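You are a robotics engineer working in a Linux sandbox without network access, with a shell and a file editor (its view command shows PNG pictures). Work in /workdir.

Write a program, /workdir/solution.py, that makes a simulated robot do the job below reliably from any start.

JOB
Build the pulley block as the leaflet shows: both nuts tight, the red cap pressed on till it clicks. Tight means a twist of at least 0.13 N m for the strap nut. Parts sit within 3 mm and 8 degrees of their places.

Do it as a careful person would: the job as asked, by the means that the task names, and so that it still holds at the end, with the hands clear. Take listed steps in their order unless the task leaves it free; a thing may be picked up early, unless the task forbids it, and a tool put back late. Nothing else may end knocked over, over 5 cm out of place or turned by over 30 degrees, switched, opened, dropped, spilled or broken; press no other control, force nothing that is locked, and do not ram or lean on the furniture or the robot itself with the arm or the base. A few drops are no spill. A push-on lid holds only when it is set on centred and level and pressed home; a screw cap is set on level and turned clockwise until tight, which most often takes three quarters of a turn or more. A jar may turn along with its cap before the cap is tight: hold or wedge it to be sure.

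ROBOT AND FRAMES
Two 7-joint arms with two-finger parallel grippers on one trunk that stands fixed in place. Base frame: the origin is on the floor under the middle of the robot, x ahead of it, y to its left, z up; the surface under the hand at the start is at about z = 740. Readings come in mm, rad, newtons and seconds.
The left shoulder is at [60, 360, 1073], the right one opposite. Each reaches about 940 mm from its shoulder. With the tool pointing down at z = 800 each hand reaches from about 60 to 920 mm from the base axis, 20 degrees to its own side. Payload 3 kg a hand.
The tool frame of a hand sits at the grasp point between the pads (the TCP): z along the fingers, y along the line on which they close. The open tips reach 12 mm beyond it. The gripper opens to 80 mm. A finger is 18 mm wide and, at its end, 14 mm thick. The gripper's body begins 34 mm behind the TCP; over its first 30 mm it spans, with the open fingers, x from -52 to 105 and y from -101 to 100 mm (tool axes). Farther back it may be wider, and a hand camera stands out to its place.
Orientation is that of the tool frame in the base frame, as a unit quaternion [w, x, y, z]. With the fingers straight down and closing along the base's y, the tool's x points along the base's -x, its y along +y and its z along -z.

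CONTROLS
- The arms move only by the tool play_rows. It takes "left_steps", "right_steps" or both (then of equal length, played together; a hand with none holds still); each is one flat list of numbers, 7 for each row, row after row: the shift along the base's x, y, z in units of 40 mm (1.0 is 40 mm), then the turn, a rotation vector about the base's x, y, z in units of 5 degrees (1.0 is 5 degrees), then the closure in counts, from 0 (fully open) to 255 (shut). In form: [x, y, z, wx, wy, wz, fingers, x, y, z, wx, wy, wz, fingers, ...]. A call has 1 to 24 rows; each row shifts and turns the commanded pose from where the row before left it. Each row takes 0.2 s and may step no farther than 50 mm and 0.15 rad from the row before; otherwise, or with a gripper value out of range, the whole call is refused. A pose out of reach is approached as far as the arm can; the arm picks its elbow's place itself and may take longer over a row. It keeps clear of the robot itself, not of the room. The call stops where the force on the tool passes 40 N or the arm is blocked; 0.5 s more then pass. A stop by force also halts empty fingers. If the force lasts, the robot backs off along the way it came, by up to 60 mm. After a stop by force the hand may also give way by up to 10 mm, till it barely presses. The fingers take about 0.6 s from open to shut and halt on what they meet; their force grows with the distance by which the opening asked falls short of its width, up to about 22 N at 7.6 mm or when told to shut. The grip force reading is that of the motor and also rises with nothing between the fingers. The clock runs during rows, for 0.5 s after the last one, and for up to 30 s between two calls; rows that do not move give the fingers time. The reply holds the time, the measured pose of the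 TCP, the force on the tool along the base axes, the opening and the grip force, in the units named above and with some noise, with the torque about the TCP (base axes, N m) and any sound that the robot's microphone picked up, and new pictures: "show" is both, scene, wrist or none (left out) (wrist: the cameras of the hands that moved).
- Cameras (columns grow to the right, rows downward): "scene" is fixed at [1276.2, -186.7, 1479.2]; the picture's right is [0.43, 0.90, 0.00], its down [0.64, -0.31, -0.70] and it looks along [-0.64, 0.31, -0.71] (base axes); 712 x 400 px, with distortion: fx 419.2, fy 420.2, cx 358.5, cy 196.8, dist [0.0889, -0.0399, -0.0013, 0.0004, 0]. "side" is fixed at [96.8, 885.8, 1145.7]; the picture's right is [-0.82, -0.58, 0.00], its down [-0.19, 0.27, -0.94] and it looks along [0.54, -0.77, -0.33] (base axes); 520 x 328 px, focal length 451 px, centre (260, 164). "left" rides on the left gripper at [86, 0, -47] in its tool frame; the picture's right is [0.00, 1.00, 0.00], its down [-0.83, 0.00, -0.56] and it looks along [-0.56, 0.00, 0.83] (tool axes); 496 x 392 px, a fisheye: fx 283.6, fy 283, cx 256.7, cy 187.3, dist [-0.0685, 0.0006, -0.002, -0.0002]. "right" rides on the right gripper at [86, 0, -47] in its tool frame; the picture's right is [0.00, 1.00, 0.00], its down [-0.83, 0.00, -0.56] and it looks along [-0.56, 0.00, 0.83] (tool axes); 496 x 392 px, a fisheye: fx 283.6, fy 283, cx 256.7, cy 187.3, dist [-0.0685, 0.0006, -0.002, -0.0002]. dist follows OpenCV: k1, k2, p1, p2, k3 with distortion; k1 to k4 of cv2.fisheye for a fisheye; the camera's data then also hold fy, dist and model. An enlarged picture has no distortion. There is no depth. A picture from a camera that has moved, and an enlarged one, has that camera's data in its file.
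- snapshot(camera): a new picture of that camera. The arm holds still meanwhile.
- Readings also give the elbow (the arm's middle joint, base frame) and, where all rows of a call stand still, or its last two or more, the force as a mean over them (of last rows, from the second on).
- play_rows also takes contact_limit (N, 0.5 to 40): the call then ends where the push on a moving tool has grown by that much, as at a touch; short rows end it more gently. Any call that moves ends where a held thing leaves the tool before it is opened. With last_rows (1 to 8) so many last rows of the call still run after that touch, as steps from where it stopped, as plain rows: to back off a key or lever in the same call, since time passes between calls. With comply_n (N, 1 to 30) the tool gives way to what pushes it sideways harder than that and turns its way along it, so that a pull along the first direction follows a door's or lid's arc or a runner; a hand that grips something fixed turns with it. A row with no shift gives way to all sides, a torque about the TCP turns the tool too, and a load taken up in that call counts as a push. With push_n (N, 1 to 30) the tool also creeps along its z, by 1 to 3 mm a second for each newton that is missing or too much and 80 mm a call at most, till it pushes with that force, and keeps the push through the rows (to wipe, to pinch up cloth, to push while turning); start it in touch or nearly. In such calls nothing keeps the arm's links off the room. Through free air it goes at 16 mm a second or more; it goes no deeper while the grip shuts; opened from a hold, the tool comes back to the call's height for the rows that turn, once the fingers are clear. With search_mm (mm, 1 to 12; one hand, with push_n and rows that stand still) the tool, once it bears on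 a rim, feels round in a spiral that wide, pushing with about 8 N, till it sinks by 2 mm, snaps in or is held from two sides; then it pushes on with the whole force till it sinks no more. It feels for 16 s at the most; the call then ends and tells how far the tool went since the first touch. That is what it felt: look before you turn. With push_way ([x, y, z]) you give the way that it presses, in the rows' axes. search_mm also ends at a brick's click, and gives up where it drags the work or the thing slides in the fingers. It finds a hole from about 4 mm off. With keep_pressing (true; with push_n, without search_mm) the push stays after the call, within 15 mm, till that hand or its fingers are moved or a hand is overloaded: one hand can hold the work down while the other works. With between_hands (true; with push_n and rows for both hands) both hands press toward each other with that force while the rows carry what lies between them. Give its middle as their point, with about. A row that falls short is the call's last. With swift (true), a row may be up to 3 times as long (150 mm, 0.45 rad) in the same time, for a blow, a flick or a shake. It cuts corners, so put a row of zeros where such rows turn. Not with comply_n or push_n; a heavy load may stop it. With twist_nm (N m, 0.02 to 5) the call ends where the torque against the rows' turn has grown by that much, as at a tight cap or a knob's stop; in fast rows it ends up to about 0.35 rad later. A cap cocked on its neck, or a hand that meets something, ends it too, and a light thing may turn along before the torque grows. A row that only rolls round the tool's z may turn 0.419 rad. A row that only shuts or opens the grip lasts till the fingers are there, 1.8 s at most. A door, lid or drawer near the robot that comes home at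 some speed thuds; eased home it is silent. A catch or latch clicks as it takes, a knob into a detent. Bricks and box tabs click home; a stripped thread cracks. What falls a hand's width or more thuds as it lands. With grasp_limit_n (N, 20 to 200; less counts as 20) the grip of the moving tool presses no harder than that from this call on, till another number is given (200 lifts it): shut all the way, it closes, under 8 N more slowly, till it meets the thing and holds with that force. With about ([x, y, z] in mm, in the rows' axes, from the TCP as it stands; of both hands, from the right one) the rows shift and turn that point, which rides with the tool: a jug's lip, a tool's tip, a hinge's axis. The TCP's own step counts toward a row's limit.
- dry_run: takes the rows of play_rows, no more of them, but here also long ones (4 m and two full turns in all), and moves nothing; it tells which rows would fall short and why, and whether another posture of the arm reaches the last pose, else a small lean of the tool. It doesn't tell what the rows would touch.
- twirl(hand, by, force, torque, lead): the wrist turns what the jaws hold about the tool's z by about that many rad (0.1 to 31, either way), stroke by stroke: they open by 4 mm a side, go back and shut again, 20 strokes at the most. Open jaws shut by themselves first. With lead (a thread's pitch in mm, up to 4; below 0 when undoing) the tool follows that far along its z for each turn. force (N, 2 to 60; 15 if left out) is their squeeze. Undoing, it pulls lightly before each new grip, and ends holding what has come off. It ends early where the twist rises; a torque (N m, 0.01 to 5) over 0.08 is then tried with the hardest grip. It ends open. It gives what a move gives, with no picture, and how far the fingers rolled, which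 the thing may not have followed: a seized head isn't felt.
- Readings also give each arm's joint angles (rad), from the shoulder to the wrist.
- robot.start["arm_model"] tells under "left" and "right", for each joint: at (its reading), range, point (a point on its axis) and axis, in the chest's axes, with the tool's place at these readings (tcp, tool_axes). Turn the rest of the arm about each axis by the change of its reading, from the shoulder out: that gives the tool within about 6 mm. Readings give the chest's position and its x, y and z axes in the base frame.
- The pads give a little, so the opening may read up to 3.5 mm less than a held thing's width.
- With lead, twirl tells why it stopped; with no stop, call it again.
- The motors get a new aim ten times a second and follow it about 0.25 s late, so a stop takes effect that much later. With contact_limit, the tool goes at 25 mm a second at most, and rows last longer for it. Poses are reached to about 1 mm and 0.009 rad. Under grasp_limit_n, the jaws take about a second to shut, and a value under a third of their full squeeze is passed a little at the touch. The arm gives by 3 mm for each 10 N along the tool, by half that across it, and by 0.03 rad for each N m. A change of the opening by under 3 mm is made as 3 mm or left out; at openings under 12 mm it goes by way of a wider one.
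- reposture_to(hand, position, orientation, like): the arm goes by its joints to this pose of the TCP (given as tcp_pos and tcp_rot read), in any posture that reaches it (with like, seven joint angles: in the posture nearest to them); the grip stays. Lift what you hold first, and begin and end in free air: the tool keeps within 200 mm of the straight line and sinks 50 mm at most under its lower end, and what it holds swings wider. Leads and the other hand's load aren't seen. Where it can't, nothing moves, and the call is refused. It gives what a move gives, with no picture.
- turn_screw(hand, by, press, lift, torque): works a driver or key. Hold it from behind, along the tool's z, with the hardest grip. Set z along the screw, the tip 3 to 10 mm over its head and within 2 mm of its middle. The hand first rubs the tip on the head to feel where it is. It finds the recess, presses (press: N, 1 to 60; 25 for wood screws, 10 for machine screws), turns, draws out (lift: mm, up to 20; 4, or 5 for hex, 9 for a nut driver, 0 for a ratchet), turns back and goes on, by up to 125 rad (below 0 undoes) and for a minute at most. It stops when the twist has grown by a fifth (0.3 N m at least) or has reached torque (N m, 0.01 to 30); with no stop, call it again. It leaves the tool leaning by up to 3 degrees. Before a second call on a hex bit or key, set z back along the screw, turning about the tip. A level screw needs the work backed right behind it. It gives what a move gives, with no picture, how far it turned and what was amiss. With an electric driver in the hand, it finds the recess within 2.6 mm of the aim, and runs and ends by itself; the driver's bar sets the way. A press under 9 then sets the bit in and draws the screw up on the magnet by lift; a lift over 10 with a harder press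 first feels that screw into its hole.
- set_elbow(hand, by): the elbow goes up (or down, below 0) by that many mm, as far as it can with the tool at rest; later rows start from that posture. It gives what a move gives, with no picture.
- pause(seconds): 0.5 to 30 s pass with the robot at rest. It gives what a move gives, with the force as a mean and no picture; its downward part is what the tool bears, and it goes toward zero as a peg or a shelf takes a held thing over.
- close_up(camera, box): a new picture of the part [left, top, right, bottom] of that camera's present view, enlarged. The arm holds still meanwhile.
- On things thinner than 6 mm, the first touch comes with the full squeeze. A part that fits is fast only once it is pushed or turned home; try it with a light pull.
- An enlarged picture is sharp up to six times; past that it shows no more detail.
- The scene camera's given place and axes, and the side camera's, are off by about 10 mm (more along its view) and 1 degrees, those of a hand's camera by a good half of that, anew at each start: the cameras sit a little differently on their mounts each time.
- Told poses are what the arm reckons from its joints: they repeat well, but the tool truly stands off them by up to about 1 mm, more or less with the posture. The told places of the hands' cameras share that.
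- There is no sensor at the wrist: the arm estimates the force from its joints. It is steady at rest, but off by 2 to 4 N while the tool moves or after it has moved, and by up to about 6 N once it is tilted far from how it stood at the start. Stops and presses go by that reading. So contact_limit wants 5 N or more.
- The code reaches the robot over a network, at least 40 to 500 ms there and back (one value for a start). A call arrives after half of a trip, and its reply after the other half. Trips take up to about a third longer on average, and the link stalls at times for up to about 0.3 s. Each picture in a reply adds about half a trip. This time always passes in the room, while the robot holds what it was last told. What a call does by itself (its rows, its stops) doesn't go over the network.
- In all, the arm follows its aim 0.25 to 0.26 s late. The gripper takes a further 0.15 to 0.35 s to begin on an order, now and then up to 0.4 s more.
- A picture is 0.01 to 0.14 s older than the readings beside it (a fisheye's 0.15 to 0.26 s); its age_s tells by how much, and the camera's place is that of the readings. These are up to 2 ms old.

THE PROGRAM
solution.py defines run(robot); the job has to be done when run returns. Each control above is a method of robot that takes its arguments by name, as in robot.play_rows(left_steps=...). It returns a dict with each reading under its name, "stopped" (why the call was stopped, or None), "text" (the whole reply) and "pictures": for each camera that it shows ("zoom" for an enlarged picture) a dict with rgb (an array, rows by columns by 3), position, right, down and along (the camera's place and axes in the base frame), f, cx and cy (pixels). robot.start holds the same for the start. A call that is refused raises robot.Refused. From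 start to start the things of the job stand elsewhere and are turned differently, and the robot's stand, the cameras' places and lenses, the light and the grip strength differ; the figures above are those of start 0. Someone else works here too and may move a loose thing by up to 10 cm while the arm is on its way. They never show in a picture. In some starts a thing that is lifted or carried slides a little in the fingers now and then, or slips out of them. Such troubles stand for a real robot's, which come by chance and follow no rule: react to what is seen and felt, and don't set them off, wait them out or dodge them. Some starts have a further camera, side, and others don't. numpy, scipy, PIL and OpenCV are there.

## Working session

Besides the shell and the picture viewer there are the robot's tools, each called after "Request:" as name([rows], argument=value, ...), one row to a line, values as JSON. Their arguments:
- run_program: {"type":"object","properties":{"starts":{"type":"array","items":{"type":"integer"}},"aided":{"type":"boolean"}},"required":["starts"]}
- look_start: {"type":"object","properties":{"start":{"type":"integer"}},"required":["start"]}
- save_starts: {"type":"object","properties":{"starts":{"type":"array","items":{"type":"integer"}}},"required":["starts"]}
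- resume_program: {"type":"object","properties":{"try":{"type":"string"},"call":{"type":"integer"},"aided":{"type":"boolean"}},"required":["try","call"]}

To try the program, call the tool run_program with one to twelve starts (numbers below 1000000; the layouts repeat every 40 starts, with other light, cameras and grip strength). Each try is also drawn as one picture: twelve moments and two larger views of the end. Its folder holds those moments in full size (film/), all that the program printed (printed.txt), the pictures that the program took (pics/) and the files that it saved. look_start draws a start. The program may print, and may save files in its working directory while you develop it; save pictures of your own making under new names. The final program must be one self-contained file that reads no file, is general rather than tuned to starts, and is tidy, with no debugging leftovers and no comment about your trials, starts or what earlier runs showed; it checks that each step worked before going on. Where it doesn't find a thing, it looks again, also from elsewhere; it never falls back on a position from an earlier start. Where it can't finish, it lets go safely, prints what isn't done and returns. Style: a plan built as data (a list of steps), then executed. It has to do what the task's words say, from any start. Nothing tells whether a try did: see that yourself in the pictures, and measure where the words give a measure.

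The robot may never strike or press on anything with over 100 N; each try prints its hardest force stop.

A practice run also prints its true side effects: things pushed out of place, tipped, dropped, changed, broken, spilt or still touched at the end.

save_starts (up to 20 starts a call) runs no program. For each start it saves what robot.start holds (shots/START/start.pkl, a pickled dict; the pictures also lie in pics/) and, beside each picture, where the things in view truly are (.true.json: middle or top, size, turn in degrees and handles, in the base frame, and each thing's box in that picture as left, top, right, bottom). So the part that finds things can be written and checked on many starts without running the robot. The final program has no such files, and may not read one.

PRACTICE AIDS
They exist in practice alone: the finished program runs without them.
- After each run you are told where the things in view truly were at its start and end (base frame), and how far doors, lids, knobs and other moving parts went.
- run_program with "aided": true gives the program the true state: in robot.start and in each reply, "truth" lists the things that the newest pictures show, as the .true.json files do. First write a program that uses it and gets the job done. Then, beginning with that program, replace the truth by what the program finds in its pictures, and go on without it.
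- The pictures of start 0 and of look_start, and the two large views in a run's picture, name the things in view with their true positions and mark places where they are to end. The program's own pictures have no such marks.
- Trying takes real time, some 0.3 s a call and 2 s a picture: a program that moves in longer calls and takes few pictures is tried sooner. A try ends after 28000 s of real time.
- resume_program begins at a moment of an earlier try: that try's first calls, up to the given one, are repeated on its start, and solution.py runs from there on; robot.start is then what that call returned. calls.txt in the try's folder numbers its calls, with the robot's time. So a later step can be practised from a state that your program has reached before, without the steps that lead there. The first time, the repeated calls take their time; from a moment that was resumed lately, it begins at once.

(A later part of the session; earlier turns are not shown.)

Request:
run_program(starts=[0,1,3,4,6,8,11,22])

```text
start 0: the program ran to its end; ended at 1248 s after 497 calls; force stops 0; side effects: none; picture: runs/023_start0/film.png
truly, at the start (base frame, mm): bronze bush middle [556.0, 257.0, 756.0], turned 112.0 degrees; white sheave middle [597.0, 464.0, 753.0], turned -74.0 degrees; black spacer middle [617.0, 342.0, 756.0], turned -172.0 degrees; black spacer middle [611.0, 391.0, 756.0], turned 176.0 degrees; teak cheek middle [610.0, -168.0, 760.0], turned -90.0 degrees; bronze bush middle [850.0, 266.0, 756.0], turned 56.0 degrees; white sheave middle [749.0, 485.0, 747.0], turned -83.0 degrees; small becket eye middle [622.0, 129.0, 755.0], turned -174.0 degrees; large head eye middle [602.0, 64.0, 755.0], turned -168.0 degrees; teak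 cheek middle [715.0, -168.0, 760.0], turned -90.0 degrees; bronze bush middle [626.0, 260.0, 756.0], turned -99.0 degrees; white sheave middle [735.0, 376.0, 756.0], turned -105.0 degrees; black spacer middle [698.0, 475.0, 748.0], turned -3.0 degrees; black spacer middle [775.0, 303.0, 756.0], turned 47.0 degrees; teak cheek middle [820.0, -168.0, 760.0], turned -90.0 degrees; steel strap middle [825.0, 100.0, 759.0], turned -90.0 degrees
truly, at the end (base frame, mm): bronze bush middle [715.0, 99.0, 767.0], turned 95.0 degrees; white sheave middle [715.0, 99.0, 789.0], turned -66.0 degrees; black spacer middle [719.0, 142.0, 767.0], turned 163.0 degrees; black spacer middle [711.0, 55.0, 767.0], turned 139.0 degrees; teak cheek middle [715.0, 99.0, 778.0], turned -95.0 degrees; bronze bush middle [715.0, 99.0, 811.0], turned -99.0 degrees; white sheave middle [715.0, 98.0, 811.0], turned -45.0 degrees; small becket eye middle [721.0, 158.0, 789.0], turned 84.0 degrees; large head eye middle [709.0, 34.0, 789.0], turned -94.0 degrees; teak cheek middle [715.0, 99.0, 800.0], turned -95.0 degrees; bronze bush middle [715.0, 99.0, 789.0], turned -134.0 degrees; white sheave middle [715.0, 99.0, 767.0], turned -124.0 degrees; black spacer middle [711.0, 55.0, 811.0], turned 50.0 degrees; black spacer middle [719.0, 143.0, 811.0], turned 34.0 degrees; teak cheek middle [715.0, 99.0, 822.0], turned -96.0 degrees; steel strap middle [715.0, 100.0, 828.0], turned -96.0 degrees
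The pulley block is built.
at 19 cap calls 497 pics 118 cpu 134 real 4914 MB 191

start 1: the program ran to its end; ended at 1293 s after 503 calls; force stops 0; side effects: none; picture: runs/023_start1/film.png
truly, at the start (base frame, mm): bronze bush middle [512.0, 60.0, 756.0], turned -79.0 degrees; white sheave middle [645.0, 222.0, 756.0], turned 72.0 degrees; black spacer middle [774.0, 201.0, 756.0], turned -30.0 degrees; black spacer middle [730.0, 260.0, 756.0], turned 28.0 degrees; teak cheek middle [560.0, -318.0, 760.0], turned -90.0 degrees; bronze bush middle [614.0, 122.0, 756.0], turned 26.0 degrees; white sheave middle [683.0, 369.0, 747.0], turned 74.0 degrees; small becket eye middle [818.0, -171.0, 755.0], turned 115.0 degrees; large head eye middle [569.0, -165.0, 755.0], turned 107.0 degrees; teak cheek middle [665.0, -318.0, 760.0], turned -90.0 degrees; bronze bush middle [526.0, 118.0, 756.0], turned -89.0 degrees; white sheave middle [530.0, 350.0, 747.0], turned 180.0 degrees; black spacer middle [751.0, 323.0, 747.0], turned 93.0 degrees; black spacer middle [526.0, 248.0, 756.0], turned 150.0 degrees; teak cheek middle [770.0, -318.0, 760.0], turned -90.0 degrees; steel strap middle [775.0, -50.0, 759.0], turned -90.0 degrees
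truly, at the end (base frame, mm): bronze bush middle [665.0, -52.0, 789.0], turned -127.0 degrees; white sheave middle [665.0, -51.0, 811.0], turned 54.0 degrees; black spacer middle [662.0, -95.0, 767.0], turned -54.0 degrees; black spacer middle [669.0, -7.0, 811.0], turned 10.0 degrees; teak cheek middle [665.0, -51.0, 800.0], turned -94.0 degrees; bronze bush middle [665.0, -51.0, 767.0], turned 18.0 degrees; white sheave middle [665.0, -51.0, 767.0], turned 41.0 degrees; small becket eye middle [669.0, 8.0, 789.0], turned 87.0 degrees; large head eye middle [662.0, -116.0, 789.0], turned -93.0 degrees; teak cheek middle [665.0, -51.0, 778.0], turned -94.0 degrees; bronze bush middle [665.0, -51.0, 811.0], turned -149.0 degrees; white sheave middle [665.0, -51.0, 789.0], turned 147.0 degrees; black spacer middle [663.0, -95.0, 811.0], turned 89.0 degrees; black spacer middle [669.0, -8.0, 767.0], turned 122.0 degrees; teak cheek middle [665.0, -51.0, 822.0], turned -93.0 degrees; steel strap middle [666.0, -51.0, 828.0], turned -93.0 degrees
The pulley block is built.
at 19 cap calls 503 pics 121 cpu 144 real 4343 MB 193

start 3: the program ran to its end; ended at 1193 s after 525 calls; force stops 0; side effects: none; picture: runs/023_start3/film.png
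truly, at the start (base frame, mm): bronze bush middle [465.0, 67.0, 756.0], turned 30.0 degrees; white sheave middle [518.0, 416.0, 753.0], turned -49.0 degrees; black spacer middle [639.0, 428.0, 748.0], turned 3.0 degrees; black spacer middle [467.0, 263.0, 756.0], turned 0.0 degrees; teak cheek middle [510.0, -218.0, 760.0], turned -90.0 degrees; bronze bush middle [589.0, 174.0, 756.0], turned -117.0 degrees; white sheave middle [472.0, 328.0, 756.0], turned -104.0 degrees; small becket eye middle [514.0, 72.0, 755.0], turned 139.0 degrees; large head eye middle [554.0, -89.0, 756.0], turned -105.0 degrees; teak cheek middle [615.0, -218.0, 760.0], turned -90.0 degrees; bronze bush middle [644.0, 205.0, 756.0], turned -100.0 degrees; white sheave middle [615.0, 466.0, 747.0], turned -176.0 degrees; black spacer middle [568.0, 264.0, 756.0], turned 175.0 degrees; black spacer middle [753.0, 332.0, 756.0], turned 63.0 degrees; teak cheek middle [720.0, -218.0, 760.0], turned -90.0 degrees; steel strap middle [725.0, 50.0, 759.0], turned -90.0 degrees
truly, at the end (base frame, mm): bronze bush middle [615.0, 50.0, 789.0], turned -18.0 degrees; white sheave middle [615.0, 50.0, 811.0], turned -35.0 degrees; black spacer middle [611.0, 7.0, 811.0], turned -58.0 degrees; black spacer middle [619.0, 93.0, 767.0], turned 9.0 degrees; teak cheek middle [615.0, 50.0, 778.0], turned -95.0 degrees; bronze bush middle [615.0, 50.0, 811.0], turned 179.0 degrees; white sheave middle [615.0, 49.0, 789.0], turned -140.0 degrees; small becket eye middle [620.0, 109.0, 789.0], turned 85.0 degrees; large head eye middle [609.0, -15.0, 789.0], turned -95.0 degrees; teak cheek middle [615.0, 50.0, 800.0], turned -95.0 degrees; bronze bush middle [615.0, 50.0, 767.0], turned -81.0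 degrees; white sheave middle [616.0, 50.0, 767.0], turned 134.0 degrees; black spacer middle [618.0, 94.0, 811.0], turned 155.0 degrees; black spacer middle [611.0, 7.0, 767.0], turned 29.0 degrees; teak cheek middle [615.0, 50.0, 822.0], turned -96.0 degrees; steel strap middle [615.0, 50.0, 828.0], turned -95.0 degrees
The pulley block is built.
at 19 cap calls 525 pics 126 cpu 134 real 4694 MB 193

start 4: the program ran to its end; ended at 553 s after 247 calls; force stops 0; side effects: none; picture: runs/023_start4/film.png
truly, at the start (base frame, mm): bronze bush middle [579.0, 67.0, 756.0], turned 155.0 degrees; white sheave middle [578.0, 287.0, 756.0], turned -113.0 degrees; black spacer middle [780.0, 238.0, 756.0], turned -110.0 degrees; black spacer middle [697.0, 349.0, 756.0], turned 1.0 degrees; teak cheek middle [610.0, -268.0, 760.0], turned -90.0 degrees; bronze bush middle [651.0, 178.0, 756.0], turned -25.0 degrees; white sheave middle [671.0, 240.0, 756.0], turned -62.0 degrees; small becket eye middle [633.0, 44.0, 755.0], turned -136.0 degrees; large head eye middle [705.0, -162.0, 755.0], turned -172.0 degrees; teak cheek middle [715.0, -268.0, 760.0], turned -90.0 degrees; bronze bush middle [750.0, 149.0, 756.0], turned 150.0 degrees; white sheave middle [848.0, 367.0, 752.0], turned -135.0 degrees; black spacer middle [819.0, 262.0, 756.0], turned 90.0 degrees; black spacer middle [647.0, 412.0, 747.0], turned 130.0 degrees; teak cheek middle [820.0, -268.0, 760.0], turned -90.0 degrees; steel strap middle [825.0, 0.0, 759.0], turned -90.0 degrees
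truly, at the end (base frame, mm): bronze bush middle [715.0, 0.0, 767.0], turned 147.0 degrees; white sheave middle [716.0, -1.0, 789.0], turned -127.0 degrees; black spacer middle [780.0, 238.0, 756.0], turned -110.0 degrees; black spacer middle [715.0, 43.0, 767.0], turned -45.0 degrees; teak cheek middle [716.0, -1.0, 778.0], turned -90.0 degrees; bronze bush middle [651.0, 178.0, 756.0], turned -25.0 degrees; white sheave middle [716.0, 0.0, 767.0], turned -77.0 degrees; small becket eye middle [719.0, 58.0, 789.0], turned 79.0 degrees; large head eye middle [705.0, -162.0, 755.0], turned -172.0 degrees; teak cheek middle [715.0, -268.0, 760.0], turned -90.0 degrees; bronze bush middle [715.0, 0.0, 789.0], turned 128.0 degrees; white sheave middle [848.0, 367.0, 752.0], turned -135.0 degrees; black spacer middle [819.0, 262.0, 756.0], turned 90.0 degrees; black spacer middle [716.0, -44.0, 767.0], turned 100.0 degrees; teak cheek middle [820.0, -268.0, 760.0], turned -90.0 degrees; steel strap middle [825.0, 0.0, 759.0], turned -90.0 degrees
Stopped: the small eye does not sit right.
at 7 small eye calls 247 pics 81 cpu 220 real 1095 MB 188

start 6: the program ran to its end; ended at 2087 s after 988 calls; force stops 0; side effects: none; picture: runs/023_start6/film.png
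truly, at the start (base frame, mm): bronze bush middle [559.0, 56.0, 756.0], turned 172.0 degrees; white sheave middle [761.0, 314.0, 756.0], turned -66.0 degrees; black spacer middle [786.0, 384.0, 756.0], turned 53.0 degrees; black spacer middle [850.0, 238.0, 756.0], turned -174.0 degrees; teak cheek middle [610.0, -218.0, 760.0], turned -90.0 degrees; bronze bush middle [540.0, 269.0, 747.0], turned -90.0 degrees; white sheave middle [724.0, 404.0, 755.0], turned -108.0 degrees; small becket eye middle [614.0, -53.0, 755.0], turned -99.0 degrees; large head eye middle [624.0, 35.0, 755.0], turned 124.0 degrees; teak cheek middle [715.0, -218.0, 760.0], turned -90.0 degrees; bronze bush middle [866.0, 273.0, 756.0], turned 31.0 degrees; white sheave middle [684.0, 296.0, 756.0], turned -89.0 degrees; black spacer middle [598.0, 449.0, 747.0], turned 96.0 degrees; black spacer middle [745.0, 238.0, 756.0], turned -124.0 degrees; teak cheek middle [820.0, -218.0, 760.0], turned -90.0 degrees; steel strap middle [825.0, 50.0, 759.0], turned -90.0 degrees
truly, at the end (base frame, mm): bronze bush middle [714.0, 49.0, 767.0], turned 153.0 degrees; white sheave middle [714.0, 48.0, 767.0], turned -101.0 degrees; black spacer middle [719.0, 92.0, 767.0], turned 38.0 degrees; black spacer middle [711.0, 6.0, 811.0], turned 137.0 degrees; teak cheek middle [714.0, 48.0, 778.0], turned -94.0 degrees; bronze bush middle [714.0, 49.0, 811.0], turned 93.0 degrees; white sheave middle [715.0, 49.0, 811.0], turned -97.0 degrees; small becket eye middle [719.0, 108.0, 789.0], turned 86.0 degrees; large head eye middle [710.0, -16.0, 789.0], turned -93.0 degrees; teak cheek middle [715.0, 49.0, 800.0], turned -94.0 degrees; bronze bush middle [714.0, 49.0, 789.0], turned -95.0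 degrees; white sheave middle [714.0, 48.0, 789.0], turned -125.0 degrees; black spacer middle [712.0, 4.0, 767.0], turned 47.0 degrees; black spacer middle [718.0, 92.0, 811.0], turned -157.0 degrees; teak cheek middle [715.0, 49.0, 822.0], turned -94.0 degrees; steel strap middle [715.0, 49.0, 828.0], turned -95.0 degrees
Stopped: the cap could not be fitted.
at 19 cap calls 988 pics 233 cpu 241 real 6850 MB 191

start 8: the program ran to its end; ended at 1875 s after 904 calls; force stops 0; side effects: none; picture: runs/023_start8/film.png
truly, at the start (base frame, mm): bronze bush middle [480.0, 139.0, 756.0], turned -122.0 degrees; white sheave middle [544.0, 322.0, 756.0], turned 148.0 degrees; black spacer middle [633.0, 315.0, 756.0], turned -29.0 degrees; black spacer middle [494.0, 260.0, 756.0], turned 90.0 degrees; teak cheek middle [510.0, -218.0, 760.0], turned -90.0 degrees; bronze bush middle [472.0, -18.0, 756.0], turned 168.0 degrees; white sheave middle [469.0, 460.0, 747.0], turned 19.0 degrees; small becket eye middle [487.0, 40.0, 755.0], turned 28.0 degrees; large head eye middle [657.0, -53.0, 755.0], turned -164.0 degrees; teak cheek middle [615.0, -218.0, 760.0], turned -90.0 degrees; bronze bush middle [548.0, 166.0, 756.0], turned -123.0 degrees; white sheave middle [672.0, 426.0, 752.0], turned -63.0 degrees; black spacer middle [612.0, 234.0, 756.0], turned -173.0 degrees; black spacer middle [752.0, 448.0, 747.0], turned -79.0 degrees; teak cheek middle [720.0, -218.0, 760.0], turned -90.0 degrees; steel strap middle [725.0, 50.0, 759.0], turned -90.0 degrees
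truly, at the end (base frame, mm): bronze bush middle [615.0, 50.0, 789.0], turned -141.0 degrees; white sheave middle [615.0, 50.0, 789.0], turned 112.0 degrees; black spacer middle [612.0, 6.0, 767.0], turned -86.0 degrees; black spacer middle [619.0, 94.0, 767.0], turned 58.0 degrees; teak cheek middle [615.0, 50.0, 778.0], turned -94.0 degrees; bronze bush middle [615.0, 50.0, 767.0], turned 175.0 degrees; white sheave middle [616.0, 50.0, 767.0], turned -31.0 degrees; small becket eye middle [620.0, 110.0, 789.0], turned 85.0 degrees; large head eye middle [611.0, -14.0, 789.0], turned -91.0 degrees; teak cheek middle [615.0, 51.0, 800.0], turned -95.0 degrees; bronze bush middle [615.0, 50.0, 811.0], turned 143.0 degrees; white sheave middle [615.0, 50.0, 811.0], turned -53.0 degrees; black spacer middle [612.0, 7.0, 811.0], turned 122.0 degrees; black spacer middle [619.0, 93.0, 811.0], turned -113.0 degrees; teak cheek middle [615.0, 50.0, 822.0], turned -95.0 degrees; steel strap middle [615.0, 51.0, 828.0], turned -95.0 degrees
Stopped: the cap could not be fitted.
at 19 cap calls 904 pics 193 cpu 170 real 7343 MB 194

start 11: the program ran to its end; ended at 1217 s after 492 calls; force stops 0; side effects: none; picture: runs/023_start11/film.png
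truly, at the start (base frame, mm): bronze bush middle [737.0, 201.0, 756.0], turned 6.0 degrees; white sheave middle [665.0, 390.0, 756.0], turned -90.0 degrees; black spacer middle [621.0, 334.0, 756.0], turned 87.0 degrees; black spacer middle [775.0, 291.0, 756.0], turned 119.0 degrees; teak cheek middle [660.0, -168.0, 760.0], turned -90.0 degrees; bronze bush middle [648.0, 247.0, 756.0], turned -54.0 degrees; white sheave middle [737.0, 497.0, 747.0], turned -70.0 degrees; small becket eye middle [699.0, -68.0, 755.0], turned 162.0 degrees; large head eye middle [642.0, 91.0, 755.0], turned 90.0 degrees; teak cheek middle [765.0, -168.0, 760.0], turned -90.0 degrees; bronze bush middle [887.0, 203.0, 756.0], turned 95.0 degrees; white sheave middle [771.0, 364.0, 756.0], turned -46.0 degrees; black spacer middle [839.0, 420.0, 756.0], turned 72.0 degrees; black spacer middle [845.0, 475.0, 747.0], turned -14.0 degrees; teak cheek middle [870.0, -168.0, 760.0], turned -90.0 degrees; steel strap middle [875.0, 100.0, 759.0], turned -90.0 degrees
truly, at the end (base frame, mm): bronze bush middle [765.0, 99.0, 789.0], turned -31.0 degrees; white sheave middle [765.0, 98.0, 789.0], turned -111.0 degrees; black spacer middle [769.0, 142.0, 767.0], turned 65.0 degrees; black spacer middle [769.0, 143.0, 811.0], turned 8.0 degrees; teak cheek middle [765.0, 99.0, 778.0], turned -96.0 degrees; bronze bush middle [765.0, 99.0, 767.0], turned -73.0 degrees; white sheave middle [765.0, 99.0, 811.0], turned -92.0 degrees; small becket eye middle [772.0, 158.0, 789.0], turned 84.0 degrees; large head eye middle [760.0, 35.0, 789.0], turned -92.0 degrees; teak cheek middle [765.0, 99.0, 800.0], turned -96.0 degrees; bronze bush middle [765.0, 99.0, 811.0], turned 13.0 degrees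; white sheave middle [765.0, 99.0, 767.0], turned -72.0 degrees; black spacer middle [761.0, 56.0, 767.0], turned 49.0 degrees; black spacer middle [761.0, 56.0, 811.0], turned -19.0 degrees; teak cheek middle [765.0, 100.0, 822.0], turned -95.0 degrees; steel strap middle [765.0, 100.0, 828.0], turned -96.0 degrees
The pulley block is built.
at 19 cap calls 492 pics 118 cpu 136 real 4638 MB 187

start 22: the program ran to its end; ended at 467 s after 261 calls; force stops 0; side effects: none; picture: runs/023_start22/film.png
truly, at the start (base frame, mm): bronze bush middle [703.0, 69.0, 756.0], turned 177.0 degrees; white sheave middle [532.0, 287.0, 756.0], turned 134.0 degrees; black spacer middle [592.0, 144.0, 756.0], turned 167.0 degrees; black spacer middle [729.0, 151.0, 756.0], turned 124.0 degrees; teak cheek middle [560.0, -318.0, 760.0], turned -90.0 degrees; bronze bush middle [515.0, 160.0, 756.0], turned 172.0 degrees; white sheave middle [731.0, 215.0, 756.0], turned -107.0 degrees; small becket eye middle [581.0, -84.0, 755.0], turned -41.0 degrees; large head eye middle [536.0, -22.0, 755.0], turned 7.0 degrees; teak cheek middle [665.0, -318.0, 760.0], turned -90.0 degrees; bronze bush middle [837.0, 173.0, 747.0], turned 88.0 degrees; white sheave middle [650.0, 338.0, 747.0], turned 7.0 degrees; black spacer middle [775.0, 156.0, 756.0], turned -177.0 degrees; black spacer middle [719.0, 322.0, 748.0], turned 180.0 degrees; teak cheek middle [770.0, -318.0, 760.0], turned -90.0 degrees; steel strap middle [775.0, -50.0, 759.0], turned -90.0 degrees
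truly, at the end (base frame, mm): bronze bush middle [666.0, -50.0, 789.0], turned 174.0 degrees; white sheave middle [666.0, -50.0, 767.0], turned 112.0 degrees; black spacer middle [665.0, -6.0, 767.0], turned 143.0 degrees; black spacer middle [665.0, -94.0, 767.0], turned 61.0 degrees; teak cheek middle [560.0, -318.0, 760.0], turned -90.0 degrees; bronze bush middle [665.0, -50.0, 767.0], turned 161.0 degrees; white sheave middle [731.0, 215.0, 756.0], turned -107.0 degrees; small becket eye middle [665.0, 9.0, 789.0], turned 89.0 degrees; large head eye middle [664.0, -115.0, 788.0], turned -92.0 degrees; teak cheek middle [665.0, -50.0, 778.0], turned -90.0 degrees; bronze bush middle [837.0, 173.0, 747.0], turned 88.0 degrees; white sheave middle [666.0, -50.0, 789.0], turned -24.0 degrees; black spacer middle [775.0, 156.0, 756.0], turned -177.0 degrees; black spacer middle [719.0, 322.0, 748.0], turned 180.0 degrees; teak cheek middle [770.0, -318.0, 760.0], turned -90.0 degrees; steel strap middle [605.0, 205.0, 751.0], turned -45.0 degrees
Stopped: the large eye does not sit right.
at 8 large eye calls 261 pics 73 cpu 112 real 849 MB 192
```

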